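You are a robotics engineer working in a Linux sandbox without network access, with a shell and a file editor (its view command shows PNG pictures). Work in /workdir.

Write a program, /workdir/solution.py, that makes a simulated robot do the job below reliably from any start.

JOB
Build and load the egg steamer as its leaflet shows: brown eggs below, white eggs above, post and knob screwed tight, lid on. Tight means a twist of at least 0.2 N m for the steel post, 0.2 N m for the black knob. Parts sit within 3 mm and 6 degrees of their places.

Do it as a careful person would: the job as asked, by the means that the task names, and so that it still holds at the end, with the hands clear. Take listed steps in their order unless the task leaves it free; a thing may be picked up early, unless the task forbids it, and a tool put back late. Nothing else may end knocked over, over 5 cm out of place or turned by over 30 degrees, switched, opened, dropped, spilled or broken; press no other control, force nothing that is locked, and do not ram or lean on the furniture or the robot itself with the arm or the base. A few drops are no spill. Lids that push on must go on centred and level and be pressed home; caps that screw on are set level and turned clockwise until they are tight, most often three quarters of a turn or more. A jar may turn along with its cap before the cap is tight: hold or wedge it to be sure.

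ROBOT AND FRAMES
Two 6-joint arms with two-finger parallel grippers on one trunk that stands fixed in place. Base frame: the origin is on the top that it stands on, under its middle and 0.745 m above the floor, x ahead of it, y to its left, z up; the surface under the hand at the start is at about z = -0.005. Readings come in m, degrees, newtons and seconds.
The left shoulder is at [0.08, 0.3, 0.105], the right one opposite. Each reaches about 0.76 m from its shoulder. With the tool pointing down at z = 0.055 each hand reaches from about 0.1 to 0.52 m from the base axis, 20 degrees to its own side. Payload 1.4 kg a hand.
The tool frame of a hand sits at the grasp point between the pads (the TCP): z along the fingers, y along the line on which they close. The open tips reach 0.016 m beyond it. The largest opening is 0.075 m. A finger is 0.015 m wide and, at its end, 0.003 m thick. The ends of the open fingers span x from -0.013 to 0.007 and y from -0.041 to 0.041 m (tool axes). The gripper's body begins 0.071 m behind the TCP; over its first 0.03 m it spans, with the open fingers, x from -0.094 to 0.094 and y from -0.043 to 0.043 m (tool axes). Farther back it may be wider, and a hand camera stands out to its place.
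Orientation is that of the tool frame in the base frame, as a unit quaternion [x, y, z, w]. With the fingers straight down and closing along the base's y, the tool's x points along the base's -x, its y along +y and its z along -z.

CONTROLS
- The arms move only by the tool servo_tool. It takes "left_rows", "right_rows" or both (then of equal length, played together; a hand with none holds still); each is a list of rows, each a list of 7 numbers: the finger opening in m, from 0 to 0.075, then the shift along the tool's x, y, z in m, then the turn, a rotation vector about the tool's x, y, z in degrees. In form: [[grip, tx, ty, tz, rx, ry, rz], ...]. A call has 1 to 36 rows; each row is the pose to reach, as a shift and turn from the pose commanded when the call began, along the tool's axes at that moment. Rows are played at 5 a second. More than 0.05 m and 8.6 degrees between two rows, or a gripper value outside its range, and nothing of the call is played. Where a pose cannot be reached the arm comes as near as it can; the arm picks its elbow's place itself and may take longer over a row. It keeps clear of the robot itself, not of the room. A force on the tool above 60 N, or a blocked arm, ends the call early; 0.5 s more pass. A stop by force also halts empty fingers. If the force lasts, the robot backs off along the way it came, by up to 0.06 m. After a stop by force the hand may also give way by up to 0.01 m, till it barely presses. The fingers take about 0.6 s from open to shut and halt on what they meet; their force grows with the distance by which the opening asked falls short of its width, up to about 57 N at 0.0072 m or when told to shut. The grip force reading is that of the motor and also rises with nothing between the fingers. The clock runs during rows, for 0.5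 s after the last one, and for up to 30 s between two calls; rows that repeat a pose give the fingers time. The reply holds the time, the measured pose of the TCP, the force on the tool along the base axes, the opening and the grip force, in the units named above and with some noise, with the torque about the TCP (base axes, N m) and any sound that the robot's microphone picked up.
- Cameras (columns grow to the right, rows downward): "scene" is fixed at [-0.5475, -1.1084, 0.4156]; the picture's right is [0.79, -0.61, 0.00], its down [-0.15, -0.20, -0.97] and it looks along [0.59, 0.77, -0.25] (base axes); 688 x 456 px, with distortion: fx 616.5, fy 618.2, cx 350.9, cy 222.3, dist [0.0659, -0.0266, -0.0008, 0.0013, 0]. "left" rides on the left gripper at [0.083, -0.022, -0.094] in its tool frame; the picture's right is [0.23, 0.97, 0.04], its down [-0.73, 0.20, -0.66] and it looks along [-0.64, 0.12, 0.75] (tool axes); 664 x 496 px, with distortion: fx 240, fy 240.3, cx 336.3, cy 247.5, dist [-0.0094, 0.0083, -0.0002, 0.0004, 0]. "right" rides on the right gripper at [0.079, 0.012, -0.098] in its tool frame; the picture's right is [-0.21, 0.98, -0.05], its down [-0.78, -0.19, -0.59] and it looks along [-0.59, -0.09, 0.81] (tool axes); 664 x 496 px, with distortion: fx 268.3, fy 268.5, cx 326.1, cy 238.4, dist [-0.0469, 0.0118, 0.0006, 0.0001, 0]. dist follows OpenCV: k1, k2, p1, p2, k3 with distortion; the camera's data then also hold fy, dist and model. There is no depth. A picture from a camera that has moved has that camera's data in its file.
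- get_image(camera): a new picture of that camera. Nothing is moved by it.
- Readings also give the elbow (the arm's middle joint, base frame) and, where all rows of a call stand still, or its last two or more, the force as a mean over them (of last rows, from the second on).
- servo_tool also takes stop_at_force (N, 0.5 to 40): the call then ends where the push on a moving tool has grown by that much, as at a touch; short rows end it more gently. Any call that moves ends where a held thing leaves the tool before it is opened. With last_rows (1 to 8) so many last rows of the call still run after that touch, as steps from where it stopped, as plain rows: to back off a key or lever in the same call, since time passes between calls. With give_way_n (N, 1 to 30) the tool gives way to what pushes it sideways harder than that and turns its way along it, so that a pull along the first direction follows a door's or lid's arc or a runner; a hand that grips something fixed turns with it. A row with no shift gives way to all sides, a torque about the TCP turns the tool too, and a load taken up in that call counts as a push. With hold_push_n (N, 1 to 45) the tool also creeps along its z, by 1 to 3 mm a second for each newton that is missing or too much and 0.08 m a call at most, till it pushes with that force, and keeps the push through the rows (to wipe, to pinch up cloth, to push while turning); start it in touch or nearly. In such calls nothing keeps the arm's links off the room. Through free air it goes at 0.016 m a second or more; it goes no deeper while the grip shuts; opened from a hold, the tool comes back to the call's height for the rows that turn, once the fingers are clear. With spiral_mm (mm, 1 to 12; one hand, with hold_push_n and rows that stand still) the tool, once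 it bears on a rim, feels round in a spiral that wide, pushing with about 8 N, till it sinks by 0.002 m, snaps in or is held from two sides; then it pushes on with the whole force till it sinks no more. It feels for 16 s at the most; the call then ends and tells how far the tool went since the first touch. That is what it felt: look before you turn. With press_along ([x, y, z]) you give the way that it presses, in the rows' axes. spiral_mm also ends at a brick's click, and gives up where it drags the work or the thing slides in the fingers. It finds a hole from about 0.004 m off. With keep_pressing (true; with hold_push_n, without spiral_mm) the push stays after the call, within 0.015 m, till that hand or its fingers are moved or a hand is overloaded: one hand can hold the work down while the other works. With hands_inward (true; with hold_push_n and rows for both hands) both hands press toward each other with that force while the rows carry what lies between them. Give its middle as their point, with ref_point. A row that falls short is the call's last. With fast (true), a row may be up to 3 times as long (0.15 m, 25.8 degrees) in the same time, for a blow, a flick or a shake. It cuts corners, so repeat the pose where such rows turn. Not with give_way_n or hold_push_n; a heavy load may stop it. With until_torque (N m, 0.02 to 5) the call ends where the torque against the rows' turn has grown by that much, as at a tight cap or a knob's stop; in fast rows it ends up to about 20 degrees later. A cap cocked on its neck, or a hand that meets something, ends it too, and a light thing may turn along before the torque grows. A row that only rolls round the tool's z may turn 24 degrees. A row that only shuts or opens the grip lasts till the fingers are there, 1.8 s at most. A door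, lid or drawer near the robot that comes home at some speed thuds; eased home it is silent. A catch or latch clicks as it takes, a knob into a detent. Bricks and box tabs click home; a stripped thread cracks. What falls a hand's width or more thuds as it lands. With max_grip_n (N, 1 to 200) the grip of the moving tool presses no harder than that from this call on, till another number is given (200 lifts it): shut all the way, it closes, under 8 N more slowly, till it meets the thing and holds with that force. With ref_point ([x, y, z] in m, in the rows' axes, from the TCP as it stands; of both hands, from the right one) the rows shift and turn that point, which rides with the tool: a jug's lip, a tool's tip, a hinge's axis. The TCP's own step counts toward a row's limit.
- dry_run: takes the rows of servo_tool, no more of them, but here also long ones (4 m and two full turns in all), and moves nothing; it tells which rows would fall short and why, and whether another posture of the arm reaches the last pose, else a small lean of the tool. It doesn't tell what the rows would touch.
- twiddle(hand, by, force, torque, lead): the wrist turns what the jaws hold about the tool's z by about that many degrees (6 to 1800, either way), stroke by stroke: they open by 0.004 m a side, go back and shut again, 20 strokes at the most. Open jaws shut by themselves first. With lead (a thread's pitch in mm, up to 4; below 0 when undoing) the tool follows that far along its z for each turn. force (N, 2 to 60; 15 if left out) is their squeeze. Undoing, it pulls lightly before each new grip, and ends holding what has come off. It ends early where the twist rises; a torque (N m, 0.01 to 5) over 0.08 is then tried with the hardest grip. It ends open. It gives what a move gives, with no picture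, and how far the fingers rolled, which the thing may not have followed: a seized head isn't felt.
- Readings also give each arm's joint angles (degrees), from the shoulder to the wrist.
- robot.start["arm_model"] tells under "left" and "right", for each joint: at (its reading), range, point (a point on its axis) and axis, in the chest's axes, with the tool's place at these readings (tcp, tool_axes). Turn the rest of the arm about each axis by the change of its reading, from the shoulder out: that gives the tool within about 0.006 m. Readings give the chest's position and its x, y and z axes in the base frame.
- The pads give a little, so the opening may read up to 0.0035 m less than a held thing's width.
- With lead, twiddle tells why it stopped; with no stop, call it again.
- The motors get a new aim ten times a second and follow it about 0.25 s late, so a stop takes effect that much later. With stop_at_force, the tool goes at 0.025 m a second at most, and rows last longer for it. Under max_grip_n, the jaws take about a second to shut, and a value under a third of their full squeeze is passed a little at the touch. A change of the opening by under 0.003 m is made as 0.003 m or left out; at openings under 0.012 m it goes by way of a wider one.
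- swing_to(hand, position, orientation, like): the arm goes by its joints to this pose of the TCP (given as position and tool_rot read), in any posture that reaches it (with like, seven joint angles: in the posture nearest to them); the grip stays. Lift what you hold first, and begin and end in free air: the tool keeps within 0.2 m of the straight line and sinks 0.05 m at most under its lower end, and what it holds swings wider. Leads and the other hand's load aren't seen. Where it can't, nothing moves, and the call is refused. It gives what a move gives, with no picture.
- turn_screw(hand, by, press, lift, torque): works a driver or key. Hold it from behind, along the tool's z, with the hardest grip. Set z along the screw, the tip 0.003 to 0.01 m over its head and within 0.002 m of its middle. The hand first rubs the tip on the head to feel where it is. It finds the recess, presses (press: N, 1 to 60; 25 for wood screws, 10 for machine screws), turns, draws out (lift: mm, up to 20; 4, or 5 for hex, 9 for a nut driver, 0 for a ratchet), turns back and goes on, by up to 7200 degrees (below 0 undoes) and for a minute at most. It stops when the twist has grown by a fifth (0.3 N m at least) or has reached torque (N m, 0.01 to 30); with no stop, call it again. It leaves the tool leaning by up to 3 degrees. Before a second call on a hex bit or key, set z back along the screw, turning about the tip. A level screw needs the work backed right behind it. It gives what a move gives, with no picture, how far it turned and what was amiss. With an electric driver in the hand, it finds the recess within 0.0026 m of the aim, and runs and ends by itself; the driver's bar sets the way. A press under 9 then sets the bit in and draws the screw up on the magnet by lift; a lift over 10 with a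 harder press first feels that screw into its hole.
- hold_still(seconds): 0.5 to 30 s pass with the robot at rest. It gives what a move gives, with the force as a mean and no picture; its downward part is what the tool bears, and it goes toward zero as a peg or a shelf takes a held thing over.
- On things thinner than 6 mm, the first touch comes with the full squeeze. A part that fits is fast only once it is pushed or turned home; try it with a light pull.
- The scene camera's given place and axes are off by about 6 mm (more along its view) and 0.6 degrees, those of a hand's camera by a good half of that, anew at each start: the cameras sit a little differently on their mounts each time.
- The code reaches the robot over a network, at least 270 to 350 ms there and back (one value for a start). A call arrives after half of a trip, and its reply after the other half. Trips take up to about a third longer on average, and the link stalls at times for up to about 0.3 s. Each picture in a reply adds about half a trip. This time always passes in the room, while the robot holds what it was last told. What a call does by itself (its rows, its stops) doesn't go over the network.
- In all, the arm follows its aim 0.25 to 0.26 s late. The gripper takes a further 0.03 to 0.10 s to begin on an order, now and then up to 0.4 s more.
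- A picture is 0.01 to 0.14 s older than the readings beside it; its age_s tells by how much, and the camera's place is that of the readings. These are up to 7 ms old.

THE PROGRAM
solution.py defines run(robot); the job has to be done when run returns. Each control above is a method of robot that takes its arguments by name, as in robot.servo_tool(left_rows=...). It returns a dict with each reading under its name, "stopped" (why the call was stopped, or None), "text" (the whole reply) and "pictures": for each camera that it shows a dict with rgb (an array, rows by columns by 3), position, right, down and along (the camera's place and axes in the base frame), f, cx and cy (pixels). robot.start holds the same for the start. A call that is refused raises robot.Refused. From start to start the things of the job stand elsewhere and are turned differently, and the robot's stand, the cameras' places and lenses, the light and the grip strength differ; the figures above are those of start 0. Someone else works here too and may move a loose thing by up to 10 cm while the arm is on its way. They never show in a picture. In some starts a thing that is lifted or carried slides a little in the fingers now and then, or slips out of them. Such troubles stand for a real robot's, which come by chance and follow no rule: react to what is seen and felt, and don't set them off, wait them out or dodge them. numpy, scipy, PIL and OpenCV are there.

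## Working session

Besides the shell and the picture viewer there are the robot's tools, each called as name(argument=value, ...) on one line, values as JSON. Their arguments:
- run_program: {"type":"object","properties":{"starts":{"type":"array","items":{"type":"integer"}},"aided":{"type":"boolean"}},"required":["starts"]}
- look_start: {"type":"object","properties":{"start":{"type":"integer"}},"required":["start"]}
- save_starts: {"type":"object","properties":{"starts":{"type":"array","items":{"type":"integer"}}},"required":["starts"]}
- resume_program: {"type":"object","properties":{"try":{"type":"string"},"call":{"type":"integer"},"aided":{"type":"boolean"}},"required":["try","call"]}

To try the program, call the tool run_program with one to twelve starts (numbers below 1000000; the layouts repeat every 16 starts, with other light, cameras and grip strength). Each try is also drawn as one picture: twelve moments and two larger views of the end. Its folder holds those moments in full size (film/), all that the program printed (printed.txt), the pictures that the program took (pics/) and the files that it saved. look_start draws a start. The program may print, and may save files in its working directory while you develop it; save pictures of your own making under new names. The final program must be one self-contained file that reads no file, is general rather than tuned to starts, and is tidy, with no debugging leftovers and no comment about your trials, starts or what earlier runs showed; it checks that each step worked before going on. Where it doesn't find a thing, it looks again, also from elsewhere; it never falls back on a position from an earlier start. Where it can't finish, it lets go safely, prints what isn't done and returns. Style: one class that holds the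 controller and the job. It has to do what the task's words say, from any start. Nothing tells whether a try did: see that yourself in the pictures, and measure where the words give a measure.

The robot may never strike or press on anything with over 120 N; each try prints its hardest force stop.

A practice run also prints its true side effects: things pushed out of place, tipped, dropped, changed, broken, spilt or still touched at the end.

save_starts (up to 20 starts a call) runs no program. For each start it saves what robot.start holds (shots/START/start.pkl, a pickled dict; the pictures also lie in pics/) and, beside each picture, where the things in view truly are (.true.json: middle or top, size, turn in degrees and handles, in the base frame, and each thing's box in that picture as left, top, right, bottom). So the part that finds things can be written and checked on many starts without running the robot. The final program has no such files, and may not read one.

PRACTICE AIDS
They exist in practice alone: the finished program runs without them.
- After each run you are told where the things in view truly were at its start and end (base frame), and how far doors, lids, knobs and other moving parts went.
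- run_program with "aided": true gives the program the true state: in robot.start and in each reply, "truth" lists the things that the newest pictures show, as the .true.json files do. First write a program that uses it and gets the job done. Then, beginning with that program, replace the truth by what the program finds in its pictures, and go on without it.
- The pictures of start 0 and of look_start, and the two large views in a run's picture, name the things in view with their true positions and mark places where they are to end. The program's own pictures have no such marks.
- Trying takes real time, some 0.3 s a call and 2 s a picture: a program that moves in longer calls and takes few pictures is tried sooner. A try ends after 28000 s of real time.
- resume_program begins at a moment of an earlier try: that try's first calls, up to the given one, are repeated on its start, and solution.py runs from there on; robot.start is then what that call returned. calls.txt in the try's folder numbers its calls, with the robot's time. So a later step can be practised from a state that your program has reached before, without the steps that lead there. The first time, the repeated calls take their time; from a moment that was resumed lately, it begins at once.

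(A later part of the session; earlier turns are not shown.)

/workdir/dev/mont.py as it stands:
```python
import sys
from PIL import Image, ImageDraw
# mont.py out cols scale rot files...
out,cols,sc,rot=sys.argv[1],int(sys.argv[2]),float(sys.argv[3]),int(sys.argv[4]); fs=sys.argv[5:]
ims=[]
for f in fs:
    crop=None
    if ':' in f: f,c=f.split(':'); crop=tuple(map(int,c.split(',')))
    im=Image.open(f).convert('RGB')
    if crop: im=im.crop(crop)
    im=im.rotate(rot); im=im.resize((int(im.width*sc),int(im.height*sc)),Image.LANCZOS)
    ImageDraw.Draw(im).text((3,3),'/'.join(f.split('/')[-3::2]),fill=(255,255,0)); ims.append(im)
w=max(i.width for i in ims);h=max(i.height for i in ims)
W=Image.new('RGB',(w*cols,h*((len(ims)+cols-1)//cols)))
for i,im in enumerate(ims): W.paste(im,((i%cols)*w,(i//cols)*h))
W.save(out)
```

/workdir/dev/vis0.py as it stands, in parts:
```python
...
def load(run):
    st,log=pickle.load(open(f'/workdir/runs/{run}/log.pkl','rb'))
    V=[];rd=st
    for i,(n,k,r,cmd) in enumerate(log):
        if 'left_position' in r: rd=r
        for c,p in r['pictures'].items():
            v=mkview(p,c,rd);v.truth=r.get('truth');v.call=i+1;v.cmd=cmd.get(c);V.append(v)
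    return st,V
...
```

View /workdir/runs/067_start625/film.png

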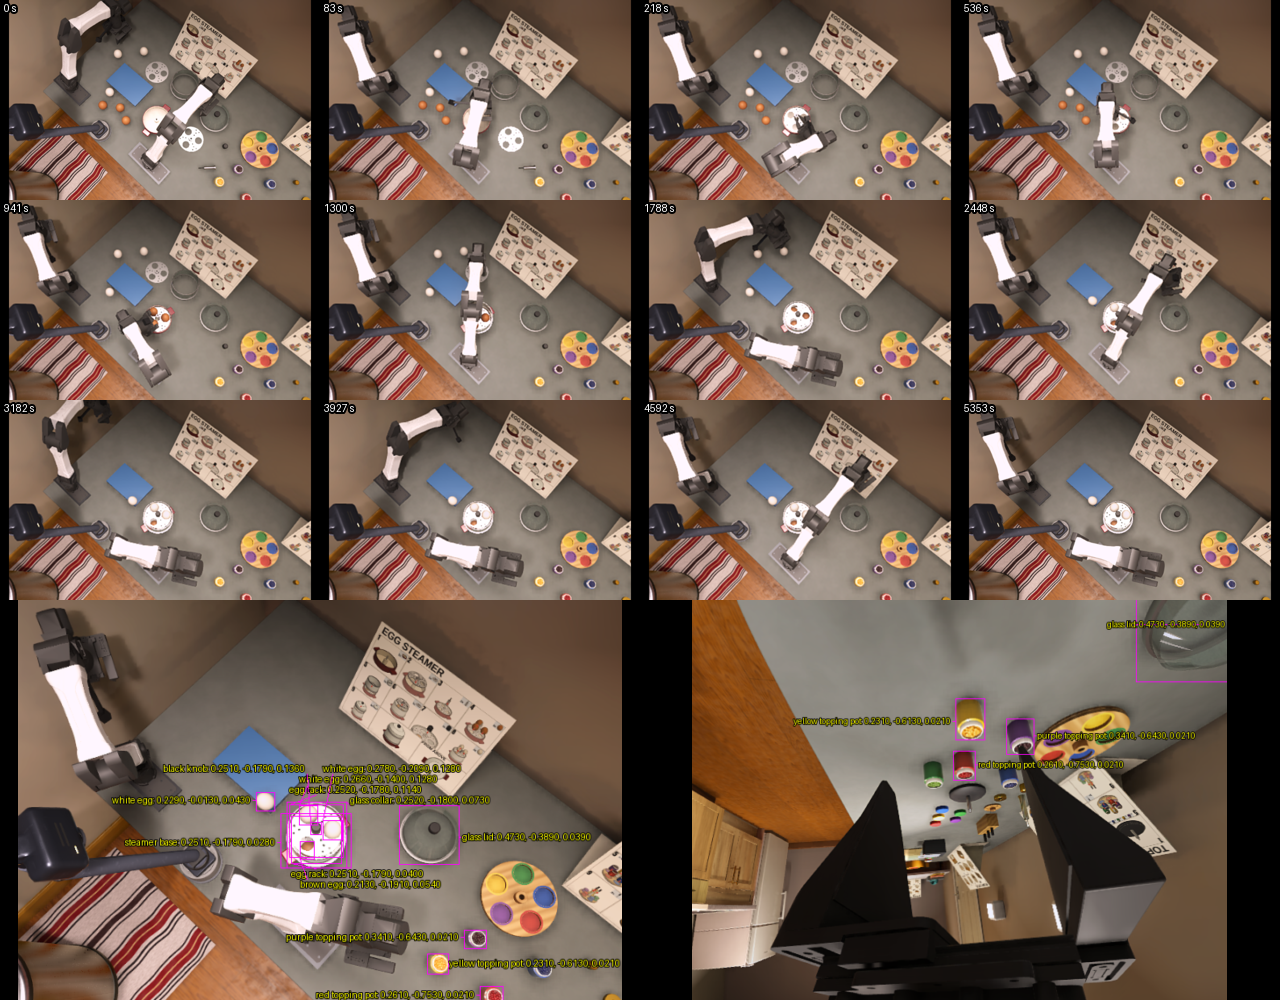

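View /workdir/runs/067_start626/film.png

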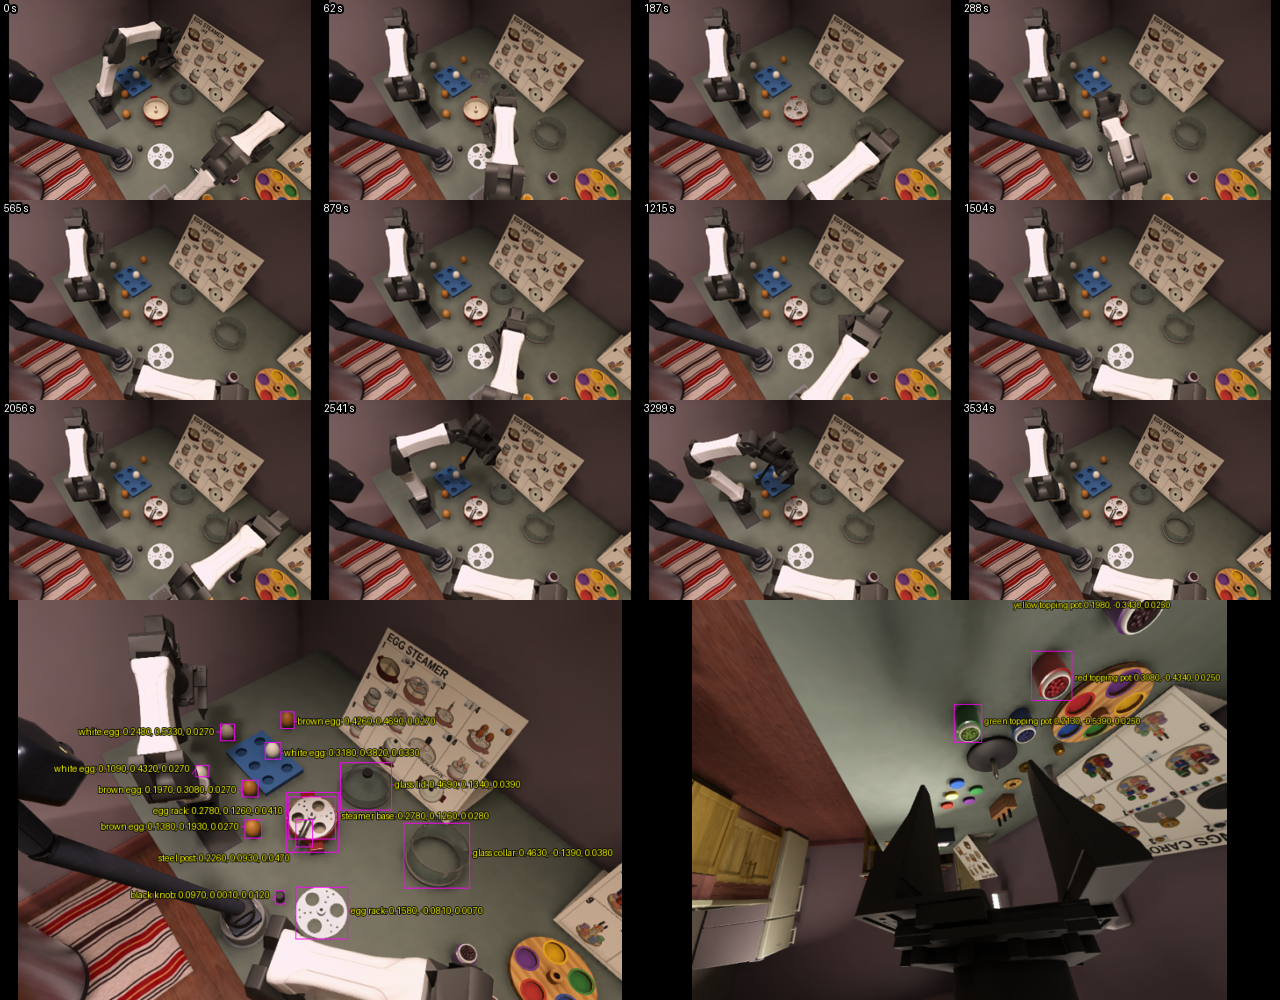

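```bash
cd /workdir; P=runs/067_start626/pics; python3 dev/mont.py dev/m.png 3 1.5 180 $(for n in 105 111 113 118 184 189; do echo $P/${n}_right.png:170,130,500,440; done); sed -n 96,240p runs/067_start626/calls.txt | awk '{printf "%s:%s:%s ", $1,$2,substr($4,1,5)}'; echo; grep -n "def resting_spread" -A12 src/*; grep -n "def rest_poses" -A16 src/*; grep -n "^HOLDS" -B14 -A12 src/c_work.py
```

```text
96:225.4:servo 97:227.2:servo 98:228.2:servo 99:230.0:servo 100:231.1:servo 101:232.9:servo 102:234.7:servo 103:236.5:servo 104:238.4:servo 105:240.2:servo 106:242.0:servo 107:243.8:servo 108:245.6:servo 109:247.4:servo 110:249.2:servo 111:251.1:servo 112:252.9:servo 113:254.7:servo 114:256.5:servo 115:258.4:servo 116:260.4:servo 117:262.2:servo 118:264.0:servo 119:265.8:servo 120:267.6:servo 121:269.4:servo 122:271.3:servo 123:273.1:servo 124:274.9:servo 125:276.8:servo 126:278.6:servo 127:280.4:servo 128:282.2:servo 129:284.0:servo 130:285.9:servo 131:287.7:servo 132:289.5:servo 133:291.4:servo 134:293.2:servo 135:295.0:servo 136:296.9:servo 137:298.1:servo 138:304.1:servo 139:309.4:servo 140:316.0:servo 141:316.3:get_i 142:322.0:servo 143:322.4:get_i 144:330.5:servo 145:330.8:get_i 146:333.4:servo 147:334.8:servo 148:337.1:servo 149:341.9:servo 150:346.3:servo 151:352.1:servo 152:357.3:servo 153:357.6:get_i 154:359.3:servo 155:361.1:servo 156:362.9:servo 157:363.2:get_i 158:365.6:servo 159:367.4:servo 160:368.4:servo 161:370.3:servo 162:371.3:servo 163:373.1:servo 164:374.9:servo 165:376.7:servo 166:378.5:servo 167:380.4:servo 168:382.2:servo 169:384.0:servo 170:385.8:servo 171:387.7:servo 172:389.5:servo 173:391.3:servo 174:393.1:servo 175:394.9:servo 176:396.8:servo 177:398.6:servo 178:400.4:servo 179:402.2:servo 180:404.1:servo 181:405.9:servo 182:407.7:servo 183:409.5:servo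 184:411.4:servo 185:413.2:servo 186:415.1:servo 187:416.9:servo 188:418.7:servo 189:420.5:servo 190:422.3:servo 191:424.2:servo 192:426.0:servo 193:427.8:servo 194:429.6:servo 195:431.4:servo 196:433.2:servo 197:434.5:servo 198:435.7:servo 199:437.3:servo 200:439.3:servo 201:439.6:get_i 202:447.1:servo 203:447.4:get_i 204:453.5:servo 205:458.8:servo 206:463.4:servo 207:467.8:servo 208:468.1:get_i 209:473.2:servo 210:477.6:servo 211:483.1:servo 212:488.1:servo 213:488.4:get_i 214:495.3:servo 215:500.3:servo 216:507.4:servo 217:507.6:get_i 218:514.3:servo 219:514.6:get_i 220:516.6:servo 221:518.0:servo 222:520.5:servo 223:525.7:servo 224:526.0:get_i 225:532.3:servo 226:537.5:servo 227:542.3:servo 228:542.6:get_i 229:548.1:servo 230:552.9:servo 231:558.6:servo 232:558.9:get_i 233:564.9:servo 234:569.6:servo 235:573.8:servo 236:574.1:get_i 237:580.1:servo 238:584.4:servo 239:589.6:servo 240:594.6:servo 
src/c_vision.py:241:def resting_spread(kind, lying, shift=4, tipping=15):
src/c_vision.py-242-    if kind == 'egg':
src/c_vision.py-243-        return spread((shift, shift, 4), (tipping, tipping, 15) if lying else (0.2, 0.2, 0.1))
src/c_vision.py-244-    if lying:
src/c_vision.py-245-        return spread((shift, shift, 0.3), (0.5, 0.5, 6))
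src/c_vision.py-246-    return spread((shift, shift, 0.05), (0.03, 0.03, 6 * (kind in ('rack', 'base'))))
src/b_shapes.py:124:def rest_poses(kind, lying):
src/b_shapes.py-125-    """The ways in which a part rests on a table with its middle over the origin."""
src/b_shapes.py-126-    if not lying:
src/b_shapes.py-127-        rest = pose(Z * egg_reach(-1)) if kind == 'egg' else pose()
src/b_shapes.py-128-        headings = range(0, 120, 8) if kind == 'rack' else [0]
src/b_shapes.py-129-    elif kind == 'egg':
src/b_shapes.py-130-        rest, headings = pose(Z * egg_reach(0), turn(Y * 90 * DEG)), range(0, 180, 30)
src/b_shapes.py-131-    elif kind == 'post':
src/b_shapes.py-132-        rest, headings = pose((-35, 0, 11.4), turn(Y * 93.4 * DEG)), range(0, 360, 10)
src/b_shapes.py-133-    else:
src/b_shapes.py-134-        rest, headings = pose((-12, 0, 11.3), turn(Y * 90 * DEG)), range(0, 360, 20)
src/b_shapes.py-135-    return about(Z, np.multiply(headings, DEG)) @ rest
src/b_shapes.py-136-
src/b_shapes.py-137-
src/b_shapes.py-138-def box_gap(*excesses):
src/b_shapes.py-139-    """Signed distance to a box from how far a point lies beyond it along each axis."""
src/b_shapes.py-140-    excesses = np.array(excesses)
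17-HEADROOM = 65
18-SLACK = 20
19-HEAVY = 1
20-TIGHT = 0.2
21-ATTEMPTS = 9
22-
23-
24-def hold(points, depth, width, spare, force, weight, hover, entry, leeway=2.2):
25-    """Points of a part that may go between the pads and how far beyond the TCP, the jaws' figures, the part's
26-    rough weight in newtons, and how high the hand hovers over a grasp and the part over its seat."""
27-    return SimpleNamespace(points=np.array(points, float), depth=depth, width=width, spare=spare, force=force,
28-                           weight=weight, hover=hover, entry=entry, leeway=leeway)
29-
30-
31:HOLDS = {
32-    'rack': hold([(0, 0, 11.5)], 8.5, 20, 23, 30, 0.35, 25, 36),
33-    'post': hold([(0, 0, 38)], 10, 17, 22, 45, 0.65, 45, 22),
34-    'knob': hold([(0, 0, 11)], 8.5, 22.6, 22, 30, 0.1, 30, 22),
35-    'collar': hold([(0, 65.2, 62), (0, -65.2, 62)], 8.5, 2.8, 24, 45, 2.1, 32, 108),
36-    'lid': hold([(0, 0, 70.5)], 8.5, 26.2, 22, 45, 2.1, 30, 65),
37-    'egg': hold([(0, 0, -2)], 5, 41.6, 17, 18, 0.5, 48, 24),
38-    'egg any way round': hold([(0, 0, 0)], 7, 48, 24, 18, 0.5, 48, 24, 9),
39-}
40-SEAT_HEIGHTS = {'lower rack': 32.9, 'post': 47.5, 'collar': 31.8, 'upper rack': 100, 'knob': 115, 'lid': 68.6, 'egg': 19.8}
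41-STUD, SKIRT, PECK = 9.5, 7, 4
```

View /workdir/dev/m.png

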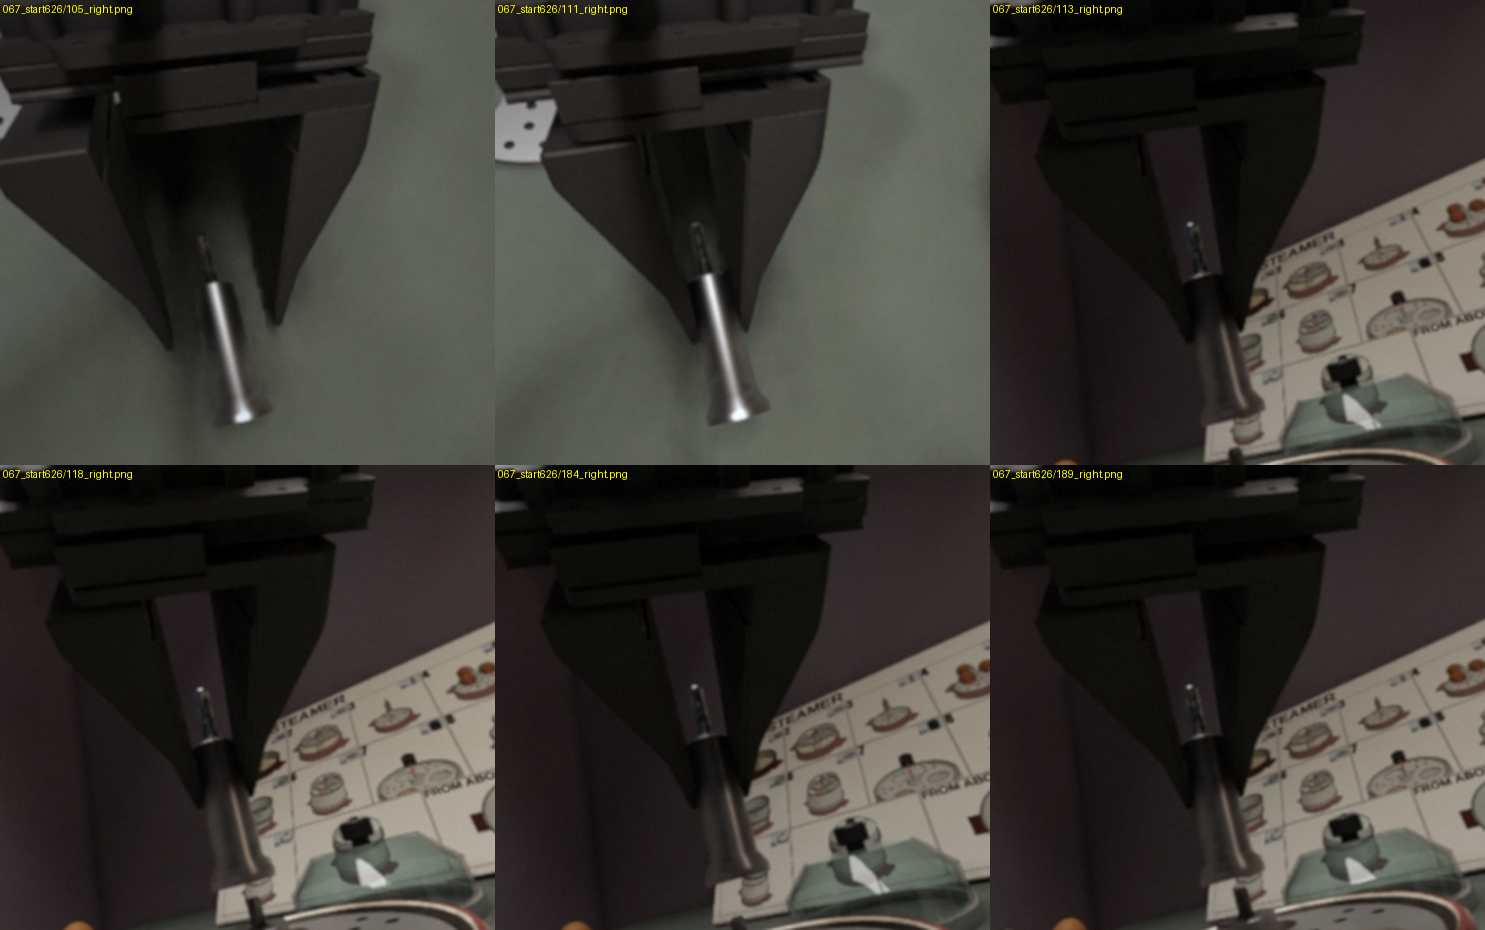

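```bash
cd /workdir; cat > dev/peek.py <<'EOF'
def run(robot):
    for cam in ('right', 'left', 'scene'):
        r = robot.get_image(camera=cam)
        for o in r.get('truth') or []:
            if o['name'] in ('steel post', 'steamer base'):
                print(cam, {k: v for k, v in o.items() if k not in ('box', 'handles')})
    print(robot.start['right_position'], robot.start['right_tool_rot'], robot.start['right_contact_force'])
EOF
cp dev/peek.py solution.py; grep -n "'post'" src/b_shapes.py | cut -c1-220; grep -n "'knob'" src/b_shapes.py | cut -c1-220; sed -n 1,31p src/b_shapes.py | cut -c1-200
```

```text
15:    'post': dict(rings=[(11.05, 0.4, 16), (8.05, 51.9, 12), (2.5, 76.1, 5)],
31:MIDDLE = {'base': 20, 'rack': 5, 'post': 35, 'knob': 12, 'collar': 38, 'lid': 38, 'egg': 0}
32:EXTENT = {'base': 90, 'rack': 60, 'post': 42, 'knob': 17, 'collar': 71, 'lid': 71, 'egg': 27}
131:    elif kind == 'post':
18:    'knob': dict(rings=[(11.2, 0.3, 20), (11.25, 21.2, 20), (8.6, 24.3, 12)],
31:MIDDLE = {'base': 20, 'rack': 5, 'post': 35, 'knob': 12, 'collar': 38, 'lid': 38, 'egg': 0}
32:EXTENT = {'base': 90, 'rack': 60, 'post': 42, 'knob': 17, 'collar': 71, 'lid': 71, 'egg': 27}


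# ---------------------------------------------------------------- the kit's parts at scale 1

KIT = {'egg rack': 2, 'glass collar': 1, 'glass lid': 1, 'brown egg': 3, 'white egg': 3, 'black knob': 1, 'steel post': 1}
HOLE_CIRCLE = 36.4
# rings: radius, height, points. flanks: radius and height at both ends, points. The others: radii, heights.
SHAPES = {
    'base': dict(rings=[(64.35, 37.75, 72), (10.4, 31.9, 12), (10.1, 4.9, 12), (63.1, 5, 36), (2.5, 56, 4)],
                 flanks=[(66, 12, 66.85, 35, 4), (9.8, 8, 10.35, 31, 4), (2.8, 34, 2.8, 55, 4)],
                 solids=[(63.5, 66.5, 0, 37.75), (0, 64, 0, 4.9), (0, 10.2, 0, 31.9), (0, 3, 0, 56.2)]),
    'rack': dict(rings=[(59.8, 1.9, 60), (9.7, 14, 14), (3.5, 14.4, 6)],
                 flanks=[(10.6, 3, 10.7, 13, 2)],
                 solids=[(0, 10.5, 0, 14.4), (0, 60, 0, 2)]),
    'post': dict(rings=[(11.05, 0.4, 16), (8.05, 51.9, 12), (2.5, 76.1, 5)],
                 flanks=[(8.55, 10, 8.45, 51, 9), (11.45, 3, 8.45, 9, 2), (2.75, 54, 2.75, 75, 5)],
                 solids=[(0, 11.4, 0, 4), (0, 8.5, 0, 52), (0, 3, 0, 76)]),
    'knob': dict(rings=[(11.2, 0.3, 20), (11.25, 21.2, 20), (8.6, 24.3, 12)],
                 flanks=[(11.15, 1, 11.25, 21, 5)],
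                 solids=[(0, 11.3, 0, 21.4), (0, 9.1, 0, 24.5)]),
    'collar': dict(rings=[(66.2, 74.9, 48), (64.2, 75.3, 48), (70.8, -0.7, 40), (70.8, 9.6, 40), (63.9, 9.4, 40)],
                   flanks=[(66.9, 12, 66.9, 70, 6)],
                   solids=[(67.5, 71, 0, 9.6), (63.8, 71, 7, 9.6), (63.8, 66.6, 72.4, 75.2)],
                   glass=[(63.8, 66.6, 8, 75.2)], hollow=[(0, 66, 0, 66)]),
    'lid': dict(rings=[(70.7, -0.8, 44), (70.75, 9.6, 44), (63.9, 9.5, 44), (13.1, 64.3, 20), (13.2, 75.8, 20)],
                flanks=[(13.1, 65, 13.2, 75, 4), (66.6, 11, 67, 29, 3)],
                solids=[(67.5, 71, 0, 9.6), (63.8, 71, 7, 9.6), (0, 13.1, 64.3, 76.2), (0, 7, 58, 66)],
                glass=[(63.8, 66.6, 8, 34), (50, 60, 32, 44), (35, 47, 42, 53), (0, 30, 51, 61)]),
    'egg': dict(rings=[], flanks=[], solids=[(0, 18.5, -13, 10), (0, 13, -21, 19)]),
}
MIDDLE = {'base': 20, 'rack': 5, 'post': 35, 'knob': 12, 'collar': 38, 'lid': 38, 'egg': 0}
```

resume_program(try="067_start626", call=102, aided=true)

```text
start 626: the program ran to its end; ended at 236 s after 3 calls; force stops 0; side effects: steamer post is still touched; picture: runs/068_start626/film.png
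truly, at the start (base frame, m): steamer base middle [0.278, 0.126, 0.028], turned -117.0 degrees; egg rack middle [0.158, -0.081, 0.007], turned 179.0 degrees; glass collar middle [0.483, -0.19, 0.038], turned 110.0 degrees; egg rack middle [0.448, 0.32, 0.007], turned 169.0 degrees; glass lid middle [0.469, 0.134, 0.039], turned -175.0 degrees; brown egg middle [0.197, 0.308, 0.027], turned 178.0 degrees; brown egg middle [0.426, 0.469, 0.027], turned 158.0 degrees; brown egg middle [0.138, 0.193, 0.027], turned 17.0 degrees; white egg middle [0.318, 0.382, 0.033], turned -96.0 degrees; white egg middle [0.109, 0.432, 0.027], turned 13.0 degrees; steel post middle [0.246, -0.234, 0.009], turned 99.0 degrees; black knob middle [0.097, 0.001, 0.012], turned -34.0 degrees; purple topping pot middle [0.345, -0.342, 0.025], turned 107.0 degrees; egg holder middle [0.285, 0.38, 0.008], turned -86.0 degrees; red topping pot middle [0.308, -0.434, 0.025], turned 81.0 degrees; bamboo turntable middle [0.466, -0.477, 0.017], turned -96.0 degrees
truly, at the end (base frame, m): steamer base middle [0.278, 0.126, 0.028], turned -117.0 degrees; egg rack middle [0.158, -0.081, 0.007], turned 179.0 degrees; glass collar middle [0.483, -0.19, 0.038], turned 110.0 degrees; egg rack middle [0.277, 0.126, 0.04], turned 116.0 degrees; glass lid middle [0.469, 0.134, 0.039], turned -175.0 degrees; brown egg middle [0.197, 0.308, 0.027], turned 178.0 degrees; brown egg middle [0.426, 0.469, 0.027], turned 158.0 degrees; brown egg middle [0.138, 0.193, 0.027], turned 17.0 degrees; white egg middle [0.248, 0.533, 0.027], turned -159.0 degrees; white egg middle [0.318, 0.382, 0.033], turned -96.0 degrees; white egg middle [0.109, 0.432, 0.027], turned 13.0 degrees; steel post middle [0.273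, 0.123, 0.096], turned -142.0 degrees; black knob middle [0.097, 0.001, 0.012], turned -34.0 degrees; egg holder middle [0.285, 0.38, 0.008], turned -86.0 degrees; egg steamer leaflet middle [0.66, 0.145, 0.142], turned -88.0 degrees
right {'name': 'steamer base', 'centre': [0.278, 0.126, 0.028], 'size': [0.181, 0.135, 0.058], 'yaw': -117.0, 'tilt': 0, 'foot_top_z': [0.0, 0.057]}
right {'name': 'steel post', 'centre': [0.273, 0.123, 0.096], 'size': [0.023, 0.023, 0.077], 'yaw': -142.0, 'tilt': 1, 'foot_top_z': [0.057, 0.135]}
left {'name': 'steamer base', 'centre': [0.278, 0.126, 0.028], 'size': [0.181, 0.135, 0.058], 'yaw': -117.0, 'tilt': 0, 'foot_top_z': [0.0, 0.057]}
left {'name': 'steel post', 'centre': [0.273, 0.123, 0.096], 'size': [0.023, 0.023, 0.077], 'yaw': -142.0, 'tilt': 1, 'foot_top_z': [0.057, 0.135]}
scene {'name': 'steamer base', 'centre': [0.278, 0.126, 0.028], 'size': [0.181, 0.135, 0.058], 'yaw': -117.0, 'tilt': 0, 'foot_top_z': [0.0, 0.057]}
scene {'name': 'steel post', 'centre': [0.273, 0.123, 0.096], 'size': [0.023, 0.023, 0.077], 'yaw': -142.0, 'tilt': 1, 'foot_top_z': [0.057, 0.135]}
[0.2524, 0.1335, 0.1225] [-0.244, 0.792, 0.208, 0.519] [-0.5, -0.5, 0.5]
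```

resume_program(try="067_start626", call=197, aided=true)

```text
start 626: the program ran to its end; ended at 436 s after 3 calls; force stops 0; side effects: steamer post is still touched; picture: runs/069_start626/film.png
truly, at the start (base frame, m): steamer base middle [0.278, 0.126, 0.028], turned -117.0 degrees; egg rack middle [0.158, -0.081, 0.007], turned 179.0 degrees; glass collar middle [0.483, -0.19, 0.038], turned 110.0 degrees; egg rack middle [0.448, 0.32, 0.007], turned 169.0 degrees; glass lid middle [0.469, 0.134, 0.039], turned -175.0 degrees; brown egg middle [0.197, 0.308, 0.027], turned 178.0 degrees; brown egg middle [0.426, 0.469, 0.027], turned 158.0 degrees; brown egg middle [0.138, 0.193, 0.027], turned 17.0 degrees; white egg middle [0.318, 0.382, 0.033], turned -96.0 degrees; white egg middle [0.109, 0.432, 0.027], turned 13.0 degrees; steel post middle [0.246, -0.234, 0.009], turned 99.0 degrees; black knob middle [0.097, 0.001, 0.012], turned -34.0 degrees; purple topping pot middle [0.345, -0.342, 0.025], turned 107.0 degrees; egg holder middle [0.285, 0.38, 0.008], turned -86.0 degrees; red topping pot middle [0.308, -0.434, 0.025], turned 81.0 degrees; bamboo turntable middle [0.466, -0.477, 0.017], turned -96.0 degrees
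truly, at the end (base frame, m): steamer base middle [0.278, 0.126, 0.028], turned -117.0 degrees; egg rack middle [0.158, -0.081, 0.007], turned 179.0 degrees; glass collar middle [0.483, -0.19, 0.038], turned 110.0 degrees; egg rack middle [0.277, 0.126, 0.04], turned 116.0 degrees; glass lid middle [0.469, 0.134, 0.039], turned -175.0 degrees; brown egg middle [0.197, 0.308, 0.027], turned 178.0 degrees; brown egg middle [0.426, 0.469, 0.027], turned 158.0 degrees; brown egg middle [0.138, 0.193, 0.027], turned 17.0 degrees; white egg middle [0.248, 0.533, 0.027], turned -159.0 degrees; white egg middle [0.318, 0.382, 0.033], turned -96.0 degrees; white egg middle [0.109, 0.432, 0.027], turned 13.0 degrees; steel post middle [0.268, 0.119, 0.088], turned -142.0 degrees; black knob middle [0.097, 0.001, 0.012], turned -34.0 degrees; egg holder middle [0.285, 0.38, 0.008], turned -86.0 degrees; egg steamer leaflet middle [0.66, 0.145, 0.142], turned -88.0 degrees
right {'name': 'steamer base', 'centre': [0.278, 0.126, 0.028], 'size': [0.181, 0.135, 0.058], 'yaw': -117.0, 'tilt': 0, 'foot_top_z': [0.0, 0.057]}
right {'name': 'steel post', 'centre': [0.268, 0.119, 0.088], 'size': [0.023, 0.023, 0.077], 'yaw': -142.0, 'tilt': 4, 'foot_top_z': [0.049, 0.128]}
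left {'name': 'steamer base', 'centre': [0.278, 0.126, 0.028], 'size': [0.181, 0.135, 0.058], 'yaw': -117.0, 'tilt': 0, 'foot_top_z': [0.0, 0.057]}
left {'name': 'steel post', 'centre': [0.268, 0.119, 0.088], 'size': [0.023, 0.023, 0.077], 'yaw': -142.0, 'tilt': 4, 'foot_top_z': [0.049, 0.128]}
scene {'name': 'steamer base', 'centre': [0.278, 0.126, 0.028], 'size': [0.181, 0.135, 0.058], 'yaw': -117.0, 'tilt': 0, 'foot_top_z': [0.0, 0.057]}
scene {'name': 'steel post', 'centre': [0.268, 0.119, 0.088], 'size': [0.023, 0.023, 0.077], 'yaw': -142.0, 'tilt': 4, 'foot_top_z': [0.049, 0.128]}
[0.2478, 0.1299, 0.1122] [-0.247, 0.792, 0.209, 0.517] [-0.4, 0.4, 0.5]
```

```bash
cd /workdir; cp dev/final_v4.py solution.py; sed -n 150,316p src/g_plan.py
```

```text
        room, costs = leeway(q).min(1), np.full(len(tools), np.inf)
        able = room > 1
        if not able.any():
            return costs
        q = q[able].reshape(-1, 6)
        points, radii = self.body(hand, q, opening)
        back = np.abs(carry(inverse(self.tool(hand, q[0])), points[0])[:, 2] - 12)
        others = [other for other in self.things if other is not thing and other.bearer not in list(SIDE)]
        floor = np.minimum(points[..., 2] - self.table, self.gap_to([o for o in others if o.kind == 'rack'], points))
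        own = part_gap(thing.kind, carry(inverse(T), points[::3]).reshape(-1, 3) / self.scale) * self.scale
        floor[::3] = np.minimum(floor[::3], own.reshape(-1, len(radii)) + 3 * (thing.bearer == hand))
        guard = self.robot_gap(hand, q, points)
        around = np.minimum(self.gap_to([o for o in others if o.kind != 'rack'], points), guard + slack)
        shares = np.array([(floor - radii) / np.clip(0.2 * back - 1, 0.5, 14), (around - radii) / np.minimum(7 + 0.1 * back, 18),
                           (self.clutter_gap(points) - radii) / np.minimum(7 + 0.1 * back, 18)])
        crowding = np.clip(1 - shares.reshape(3, able.sum(), -1).min(2), 0, None)
        costs[able] = np.where(crowding[:2].max(0) < 0.85, 10 * (crowding[:2] ** 2).sum(0) + 10 * np.log1p(crowding[2] ** 2)
                               + 4 * np.exp(-room[able] / 5), np.inf)
        costs[able] += 0.01 * slack * np.maximum(10 - (guard - radii).reshape(able.sum(), -1).min(1), 0)
        for barred in self.barred[hand]:
            costs[able] += 12 * np.exp(-((q[::3] - barred) ** 2).sum(1) / (25 * DEG) ** 2)
        return costs

    def jaw_gap(self, thing, loosely=False):
        """The opening with which to close in on a thing, or just to let it loose."""
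        return min(75, thing.hold.width * self.scale + thing.hold.spare - 7 * (loosely and thing.kind == 'egg'))

    def grasps(self, thing, T, slack):
        """The best grasps, as cost, hand and tool pose, for each lean of the tool.

        Jaws that close square to the thing's axis hold best. Close to the robot an egg may be taken off centre or aslant."""
        grip, lying, hemmed = thing.hold, tilt(T) > 20 * DEG, slack and T[0, 3] < 200
        squared = T @ about(Z, bearing(T[2])) if grip is HOLDS[thing.kind] else pose(T[:3, 3]) @ about(Z, bearing(T[:3, 2]))
        leaning = (pose(grip.points[:, None] * self.scale) @ about(Y, -LEANS) @ FINGERS_DOWN).reshape(-1, 1, 4, 4)
        yaws, found = np.r_[YAWS, YAWS + YAWS[1] / 2] if hemmed else YAWS, []
        dodges = DODGES[:1] if thing.kind != 'egg' or not hemmed else DODGES[:2] if T[0, 3] > 90 else DODGES
        for hand, (off_centre, slant) in itertools.product(SIDE, dodges):
            tools = squared @ about(Z, yaws) @ leaning @ about(X, slant * DEG) @ pose((-off_centre, 0, -grip.depth))
            askew, endways = np.abs(tools[..., 2, 1]), np.abs(tools[..., :3, 1] @ T[:3, 2])
            tried = (tools[..., 2, 2] < -0.4) & (askew < (0.45 if thing.kind == 'egg' else 0.1))
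            costs = np.full(tried.shape, np.inf)
            costs[tried] = self.rate_poses(hand, tools[tried], thing, T, self.jaw_gap(thing), self.hover(thing, T), slack)
            costs += 6 * askew * lying + 2 * (1 + tools[..., 2, 2]) + off_centre / 2 + endways * (19 - 15 * endways ** 2)
            found += [(row[i], hand, poses[i]) for row, poses in zip(costs, tools) for i in row.argsort()[:8 if hemmed else 1]]
        return sorted((grasp for grasp in found if np.isfinite(grasp[0])), key=lambda grasp: grasp[0])

    def hover(self, thing, T):
        return thing.hold.hover * self.scale * (0.6 if thing.kind == 'post' and tilt(T) > 1 else 1)

    def placing(self, hand, thing, grasp, seat):
        """The best way, as cost and the thing's pose, to bring it to a seat with this grasp (tool in thing's frame)."""
        T = self.frame(seat.bearer) @ seat.pose
        turns = seat.turns
        if tilt(T) > 0.3 and thing.hold is HOLDS[thing.kind]:
            turns = bearing(T[2]) - bearing(grasp[:3, 1]) + np.array([-90, 90]) * DEG
        poses, lift = T @ about(Z, turns), max(seat.lift, self.hover(thing, T))
        costs = self.rate_poses(hand, poses @ grasp, thing, T, self.jaw_gap(thing, loosely=True), lift)
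        return costs.min(), poses[costs.argmin()]

    def plan(self, thing, seat, stop=None):
        """The best way to take a thing to a seat in one go, from where it is or from a stop."""
        T, slack = (self.frame(stop.bearer) @ stop.pose, 0) if stop else (self.where(thing), SLACK)
        best = SimpleNamespace(cost=np.inf, thing=thing, seat=seat)
        laid_aside = thing.kind == 'egg' and seat.bearer == 'table' and tilt(seat.pose) > 1
        thing.hold = HOLDS['egg any way round' if laid_aside else thing.kind]
        for cost, hand, tool in self.grasps(thing, T, slack):
            grasp = inverse(T) @ tool
            if cost < best.cost and (tilt(seat.pose) > 0.3 or tilt(grasp @ FINGERS_DOWN) < MOST_LEAN):
                cost += self.placing(hand, thing, grasp, seat)[0]
                if cost < best.cost and slack:
                    cost += self.hindrance(hand, tool, self.jaw_gap(thing))
                if cost < best.cost:
                    best = SimpleNamespace(cost=cost, thing=thing, seat=seat, hand=hand, grasp=grasp, hold=thing.hold)
        return best

    def seat(self, kind, bearer, T, turns=YAWS, final=True):
        """A place for a part: its pose at scale 1 on the table or another part, and how it may be turned there."""
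        return SimpleNamespace(bearer=bearer, pose=pose(T[:3, 3] * self.scale, T[:3, :3]), turns=turns, final=final,
                               lift=(25 if bearer == 'table' else HOLDS[kind].entry) * self.scale)

    def free_seats(self, thing, count):
        """Random bare places on the table where a thing can stand or lie, with their costs, the roomy ones first."""
        spots = np.c_[self.random.uniform([120, -480], [480, 480], (1500, 2)), np.full(1500, self.table + 8)]
        others = [other for other in self.things if other is not thing]
        room = np.min([self.clutter_gap(spots), *(level(spots - shoulder) - 120 for shoulder in SHOULDER.values()),
                       *(level(spots - self.middle(other)) - EXTENT[other.kind] * self.scale for other in others)], 0)
        lack = np.maximum(EXTENT[thing.kind] * self.scale + 15 - room, 0)
        for i in itertools.islice(itertools.cycle(np.argsort(lack)[:(lack < 13).sum()]), count):
            lying = thing.kind in ('post', 'egg') and tilt(self.where(thing)) > 1 and self.random.random() < 0.7
            T = about(Z, self.random.choice(YAWS)) @ self.random.choice(rest_poses(thing.kind, lying))
            yield lack[i] / 3, self.seat(thing.kind, 'table', pose(spots[i] * [1, 1, 0] / self.scale) @ T, final=False)

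    def stops(self, thing, seat):
        """Places, with their costs, where a thing may wait for a new grasp. An egg does best aslant in its own hole."""
        if thing.kind == 'egg' and seat.bearer != 'table':
            for slant, heading in itertools.product((35, 50, 65, 85), YAWS):
                T = pose(seat.pose[:3, 3] / self.scale) @ about(Z, heading) @ about(Y, slant * DEG)
                if T[:2, 2] @ unit(T[:2, 3]) > -0.6:
                    yield 1 + slant / 40, self.seat('egg', seat.bearer, T, final=False)
        for cost, stop in self.free_seats(thing, 250):
            yield cost + (16 if thing.kind == 'egg' else 4), stop

    @staticmethod
    def better(plan, leg, onward):
        """A plan, or a first leg if that costs less together with what follows it."""
        leg.cost += onward
        return leg if leg.cost < plan.cost else plan

    def least_cost(self, thing):
        """What the easiest grasp of a thing costs, wherever it is to go."""
        least, T = np.inf, self.where(thing)
        for name in [thing.kind] + ['egg any way round'] * bool(thing.kind == 'egg' and tilt(T) > 1):
            thing.hold = HOLDS[name]
            for cost, hand, tool in self.grasps(thing, T, SLACK):
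                if cost < least:
                    least = min(least, cost + self.hindrance(hand, tool, self.jaw_gap(thing)))
        return least

    def plan_relay(self, plan):
        """The first leg of a way to a plan's seat with a stop between, if that beats the plan."""
        best, least = plan, self.least_cost(plan.thing)
        for tried, (onward, stop) in enumerate(self.stops(plan.thing, plan.seat)):
            if best.cost <= least + max(onward, 3 + 0.04 * tried):
                break
            onward += self.plan(plan.thing, plan.seat, stop).cost
            if least + onward < best.cost:
                best = self.better(best, self.plan(plan.thing, stop), onward)
        return best

    def plan_detour(self, plan):
        """The first leg of the best way round an awkward plan: by a stop, or by moving a loose part out of the way."""
        best, T = self.plan_relay(plan), self.where(plan.thing)
        loose = [other for other in self.things if other.bearer == 'table' and other not in (plan.thing, self.base)]
        for other in sorted(loose, key=lambda other: apart(self.where(other), T) - EXTENT[other.kind])[:3]:
            if best.cost < 16:
                break
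            self.things.remove(other)
            onward = 12 + self.plan_relay(self.plan(plan.thing, plan.seat)).cost
            self.things.append(other)
            for cost, stop in self.free_seats(other, 30):
                if onward + cost < best.cost and apart(stop.pose, T) > 250:
                    best = self.better(best, self.plan(other, stop), onward + cost)
        return best

    def choose(self, things, seats):
        """Shares the seats out among the things and gives the plan to begin with."""
        if things[0].bearer != 'table':
            things, seats = things[:1], [min(seats, key=lambda seat: apart(seat.pose, things[0].pose))]
        plans = [[self.plan(thing, seat) for seat in seats] for thing in things]
        pairs = zip(*linear_sum_assignment([[min(plan.cost, 40) for plan in row] for row in plans]))
        plan = min((plans[i][j] for i, j in pairs), key=lambda plan: plan.cost)
        return plan if plan.cost < 5 else self.plan_detour(plan)

    def plan_stroke(self, thing, height):
        """The hand, first grasp and span of the best clockwise stroke on a screw that is gripped at this height."""
        T, strokes = self.where(thing), [(np.inf, None, None, 0)]
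        for hand, lean in itertools.product(SIDE, (0, 8, -8, 16, -16, 28, -28, 42)):
            grasps = pose(Z * height) @ about(Z, -YAWS) @ about(Y, -lean * DEG) @ FINGERS_DOWN @ pose(-10 * Z)
            costs = self.rate_poses(hand, T @ grasps, thing, T, self.jaw_gap(thing), 22) + abs(lean) / 12
            wrist = self.joints(hand, T @ grasps)[:, 5]
            for first, count in itertools.product(range(len(YAWS)), range(5, 16, 2)):
                run = (first + np.arange(count)) % len(YAWS)
                if np.abs(np.diff(wrist[run])).max() < 1:
                    strokes.append((costs[run].max() + 30 / count, hand, grasps[first], YAWS[count - 1]))
        return min(strokes, key=lambda stroke: stroke[0])[1:]
```

```bash
cd /workdir; grep -n "^MOST_LEAN\|^LEANS" src/*; for f in $(ls runs/0[3-6]*/notes.txt | grep -v "^runs/064"); do a=$(grep -a "PICK steel post" $f | awk '{printf "%s/%s/%s%s ", substr($5,1,1),$6,$8,$9}'); b=$(grep -a "PECKS steel post\|NOPECK steel" $f | awk '{printf "%s ", $NF}'); [ -n "$a" ] && echo "$(echo $f | cut -d/ -f2 | sed s/_start/:/) $a-> $b"; done | awk '{printf "%s | ", $0}' | cut -c1-5500; echo; for f in $(ls runs/0[5-6]*/notes.txt); do grep -a "PICK black knob" $f | awk '{printf "%s%s ", $8,$9}'; done; echo; grep -n "def make_way" -A12 src/f_move.py; grep -n "def travel" -A14 src/f_move.py;  grep -n "def give_up" -A8 src/f_move.py; grep -n "def sky_maps" -A48 src/c_vision.py
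```

```text
src/c_work.py:9:LEANS = np.array([-125, -110, -90, -70, -60, -50, -42, -34, -25, -16, -8,
src/c_work.py:16:MOST_LEAN = 72 * DEG
032:72 r/4.33/90.00RELAY r/0.30/64.00 -> 2  | 032:73 r/0.49/64.00 -> 2  | 032:75 r/4.45/60.00 -> 1  | 032:84 r/0.30/64.00 -> 1  | 032:92 r/9.88/90.00RELAY r/4.03/50.00 -> 4  | 032:94 r/4.29/90.00RELAY r/0.26/64.00 -> 2  | 038:101 r/10.71/110.00RELAY r/0.32/64.00 -> 8  | 038:103 r/0.28/64.00 -> 3  | 038:104 r/4.35/90.00RELAY r/0.32/64.00 -> 3  | 038:111 r/2.09/60.00 -> 11  | 038:75 r/4.42/90.00RELAY r/0.28/64.00 l/4.32/90.00RELAY l/0.28/64.00 -> 1  | 038:94 r/4.32/90.00RELAY l/0.29/64.00 l/0.29/64.00 -> 8  | 043:103 r/0.29/64.00 -> 3  | 043:108 r/16.73/90.00RELAY l/8.07/90.00RELAY l/4.07/58.00 -> 10  | 043:110 r/4.29/90.00RELAY r/0.26/64.00 -> 14  | 043:91 r/4.40/90.00RELAY l/0.30/64.00 -> 2  | 043:94 r/4.30/90.00RELAY r/0.27/64.00 -> 1  | 043:98 r/0.29/64.00 l/0.34/60.00 -> 1  | 048:108 r/8.34/90.00RELAY r/4.19/50.00 -> 1  | 048:66 r/0.29/64.00 -> 1  | 051:300 r/10.27/90.00RELAY l/7.06/90.00RELAY r/3.00/50.00 -> 2  | 051:302 r/4.30/90.00RELAY r/0.27/64.00 -> 5  | 051:403 r/4.32/90.00RELAY r/0.28/64.00 -> 1  | 051:404 r/0.31/64.00 -> 1  | 051:406 r/1.10/50.00 -> 1  | 051:409 r/0.48/64.00 -> 2  | 054:499 r/4.41/110.00RELAY r/0.32/64.00 r/0.32/64.00 -> 19  | 054:501 r/11.14/110.00RELAY r/0.39/64.00 -> 3  | 054:503 r/0.29/64.00 -> 4  | 054:504 r/4.33/90.00RELAY r/0.30/64.00 -> 2  | 054:505 r/0.48/64.00 -> 1  | 054:509 r/4.69/110.00RELAY r/0.58/64.00 -> 16  | 055:499 r/4.33/90.00RELAY r/0.31/64.00 -> 2  | 055:512 r/4.33/90.00RELAY r/0.29/64.00 -> 2  | 055:513 r/0.39/60.00 -> 1  | 055:514 r/0.29/64.00 -> 17  | 055:523 r/4.33/90.00RELAY l/0.28/64.00 -> 1  | 055:527 r/2.17/60.00 -> 1  | 058:499 r/4.37/90.00RELAY r/0.35/64.00 -> 2  | 058:527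 r/2.19/60.00 -> 2  | 058:543 r/2.05/50.00 -> 1  | 058:559 r/2.39/60.00 -> 1  | 059:515 r/4.39/90.00RELAY r/0.30/64.00 -> 6  | 059:519 r/0.29/64.00 -> 3  | 059:520 r/4.32/90.00RELAY r/0.29/64.00 -> 3  | 059:521 r/0.47/64.00 -> 3  | 059:527 r/2.31/60.00 -> 1  | 059:575 r/2.51/50.00 -> 1  | 060:499 r/4.38/90.00RELAY r/0.31/64.00 -> 2  | 060:515 r/4.34/90.00RELAY r/0.32/64.00 -> 3  | 060:520 r/4.37/90.00RELAY r/5.27/110.00RELAY r/0.29/64.00 -> 3  | 060:521 r/0.48/64.00 -> 1  | 060:531 r/4.65/90.00RELAY r/0.31/64.00 -> 3  | 060:536 r/4.35/90.00RELAY r/0.32/64.00 -> 3  | 061:499 r/4.33/90.00RELAY r/0.30/64.00 -> 3  | 061:515 r/4.43/110.00RELAY r/4.13/70.00 -> 1  | 061:520 r/4.89/90.00RELAY r/0.87/70.00 -> 1  | 061:521 r/0.48/64.00 -> 1  | 061:531 r/4.45/90.00RELAY r/0.31/64.00 -> 3  | 061:536 r/4.55/90.00RELAY r/0.33/64.00 r/0.33/64.00 -> 9  | 

24.00 32.00 32.00 24.00 16.00 24.00 32.00 16.00 24.00 16.00 32.00 24.00 32.00 16.00 24.00 24.00 24.00 32.00 24.00 24.00 24.00 25.00 24.00 32.00 24.00 24.00 32.00 32.00 25.00 16.00 32.00 32.00 16.00 32.00 32.00 24.00 32.00 
162:    def make_way(self, hand, goal):
163-        """Gets the other arm out of a hand's way to a posture."""
164-        other, waiting = OTHER[hand], parking(OTHER[hand], tool_at(hand, goal)[:3, 3])
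165-        if np.abs(self.q[other] - waiting).max() > 5 * DEG:
166-            if self.parked(other):
167-                self.park(hand)
168-            self.lead(other, waiting)
169-
170-    def travel(self, hand, goal):
171-        self.make_way(hand, goal)
172-        self.lead(hand, goal)
170:    def travel(self, hand, goal):
171-        self.make_way(hand, goal)
172-        self.lead(hand, goal)
69:    def give_up(self, hand, reason):
70-        self.barred[hand].append(self.q[hand])
71-        raise RuntimeError(f'the {hand} hand {reason}')
72-
73-    def aims(self, hand, path, push=0):
74-        """Joint commands that lead through these readings, allowing for friction, the load and a push down in newtons."""
75-        aims, last, load = [], self.q[hand], self.held(hand)
76-        weight = load.weight if load else 0
77-        centre = carry(inverse(self.tool(hand)), self.middle(load)) if load else np.zeros(3)
130:def sky_maps(view, camera):
131-    """Packed maps of the nearness to an edge, by edge direction, over the rays about the camera's plumb line.
132-
133-    In these maps a thing that circles the camera's foot only shifts along the columns."""
134-    gx, gy = gradients(view)
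135-    xx, yy, xy = (cv2.GaussianBlur((a * b).sum(2), (0, 0), 0.6) for a, b in ((gx, gx), (gy, gy), (gx, gy)))
136-    angle, strength = 0.5 * np.arctan2(2 * xy, xx - yy), np.sqrt(np.hypot(xx - yy, 2 * xy)) / view.grain
137-    edges = cv2.Canny((50 * strength * np.cos(angle)).astype(np.int16), (50 * strength * np.sin(angle)).astype(np.int16),
138-                      75, 140, L2gradient=True)
139-    edges[0, 0] = 255
140-    v, u = np.nonzero(edges)
141-    rays = world_rays(view, camera, np.c_[u, v])
142-    ways = on_sky(rays, world_rays(view, camera, np.c_[u - np.sin(angle[v, u]), v + np.cos(angle[v, u])]) - rays)[2]
143-    down, around = np.meshgrid(np.arange(SKY_ROWS) * SKY_STEP, np.arange(SKY_COLUMNS) * SKY_STEP, indexing='ij')
144-    sky = np.stack([np.sin(down) * np.cos(around), np.sin(down) * np.sin(around), -np.cos(down)], -1)
145-    pixels = project(view, (1000 * sky @ camera[:3, :3]).astype(np.float32))
146-    seen = in_picture(view, pixels)
147-    maps = np.zeros((EDGE_WAYS, SKY_ROWS, SKY_COLUMNS), np.int8)
148-    for way in range(EDGE_WAYS):
149-        chosen = (np.abs(wrap(ways - way, EDGE_WAYS)) < 1.25) & view.free[v, u]
150-        blank = np.ones(edges.shape, np.uint8)
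151-        blank[v[chosen], u[chosen]] = 0
152-        near = np.exp(-0.5 * (np.minimum(cv2.distanceTransform(blank, cv2.DIST_L2, 3), 9) / 1.5) ** 2)
153-        maps[way] = seen * sample(100 * near - 80 * cv2.blur(near, (25, 25)) - 12, pixels)
154-    return zlib.compress(maps, 1)
155-
156-
157-def table_scores(packed_maps, eye, kind, rests, scale, spots):
158-    """How well a part fits the edge maps at each spot of the table, and its best rest pose there.
159-
160-    The eye's height counts from the table; the rest pose is turned by the spot's bearing from the eye."""
161-    maps = np.frombuffer(zlib.decompress(packed_maps), np.int8).reshape(EDGE_WAYS, SKY_ROWS, SKY_COLUMNS)
162-    ranges, bearings = level(spots - eye[:2]), bearing(spots - eye[:2])
163-    radii = [max(0, ranges.min() - 5)]
164-    while radii[-1] < min(ranges.max() + 5, 2.6 * eye[2]) or len(radii) % 8:
165-        radii.append(radii[-1] + min(6, 1.3 * SKY_STEP * (eye[2] + radii[-1] ** 2 / eye[2])))
166-    radii = np.array(radii)
167-    weight = (maps[0, 100:] != 0).sum(0) @ np.exp(1j * SKY_STEP * np.arange(SKY_COLUMNS))
168-    columns = np.clip(wrap(bearings - np.angle(weight)) / SKY_STEP, -320, 320) + np.angle(weight) / SKY_STEP
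169-    first, width = int(columns.min()) - 3, int(np.ptp(columns)) + 7
170-    strips = np.lib.stride_tricks.sliding_window_view(np.concatenate([maps, maps[..., :width]], 2), width, 2)
171-    scores = np.zeros((len(rests), len(radii), width), np.float32)
172-    for (i, rest), j in itertools.product(enumerate(rests), range(0, len(radii), 8)):
173-        lines = outline(kind, carry(inverse(rest), np.array([-radii[j + 4], 0, eye[2]]) / scale))
174-        rays = carry(rest, lines[:, :3]) * scale - Z * eye[2] + radii[j:j + 8, None, None] * X
175-        row, column, way = on_sky(rays, lines[:, 3:6] @ rest[:3, :3].T)
176-        picked = strips[way.round().astype(int) % EDGE_WAYS, row, (column + first) % SKY_COLUMNS]
177-        scores[i, j:j + 8] = picked.sum(1, dtype=np.int16) / (100 * len(lines))
178-    best = cv2.dilate(scores.max(0), np.ones((3, 3), np.uint8))
```

```bash
cd /workdir; python3 - <<'EOF'
import glob,json,numpy as np,subprocess
def best(run,p,after,k):
    out=[]
    for f in glob.glob(f'runs/{run}/pics/*.json'):
        n=int(f.split('/')[-1].split('_')[0])
        if n<after or 'true' in f: continue
        P=json.load(open(f));d=np.array(p)-P['position'];z=d@P['along'];u=P['cx']+P['f']*(d@P['right'])/z;v=P['cy']+P['f']*(d@P['down'])/z
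        if z>0 and 80<u<580 and 80<v<220: out.append((np.linalg.norm(d),f[:-4]+'png:%d,%d,%d,%d'%(u-80,v-80,u+80,v+80)))
    return [o[1] for o in sorted(out)[:k]]
fs=best('067_start625',[.229,-.013,.043],1300,4)+best('067_start626',[.226,.093,.047],237,4)
subprocess.run(['python3','dev/mont.py','dev/m.png','4','2','180']+fs)
EOF
```

```text
(no output)
```

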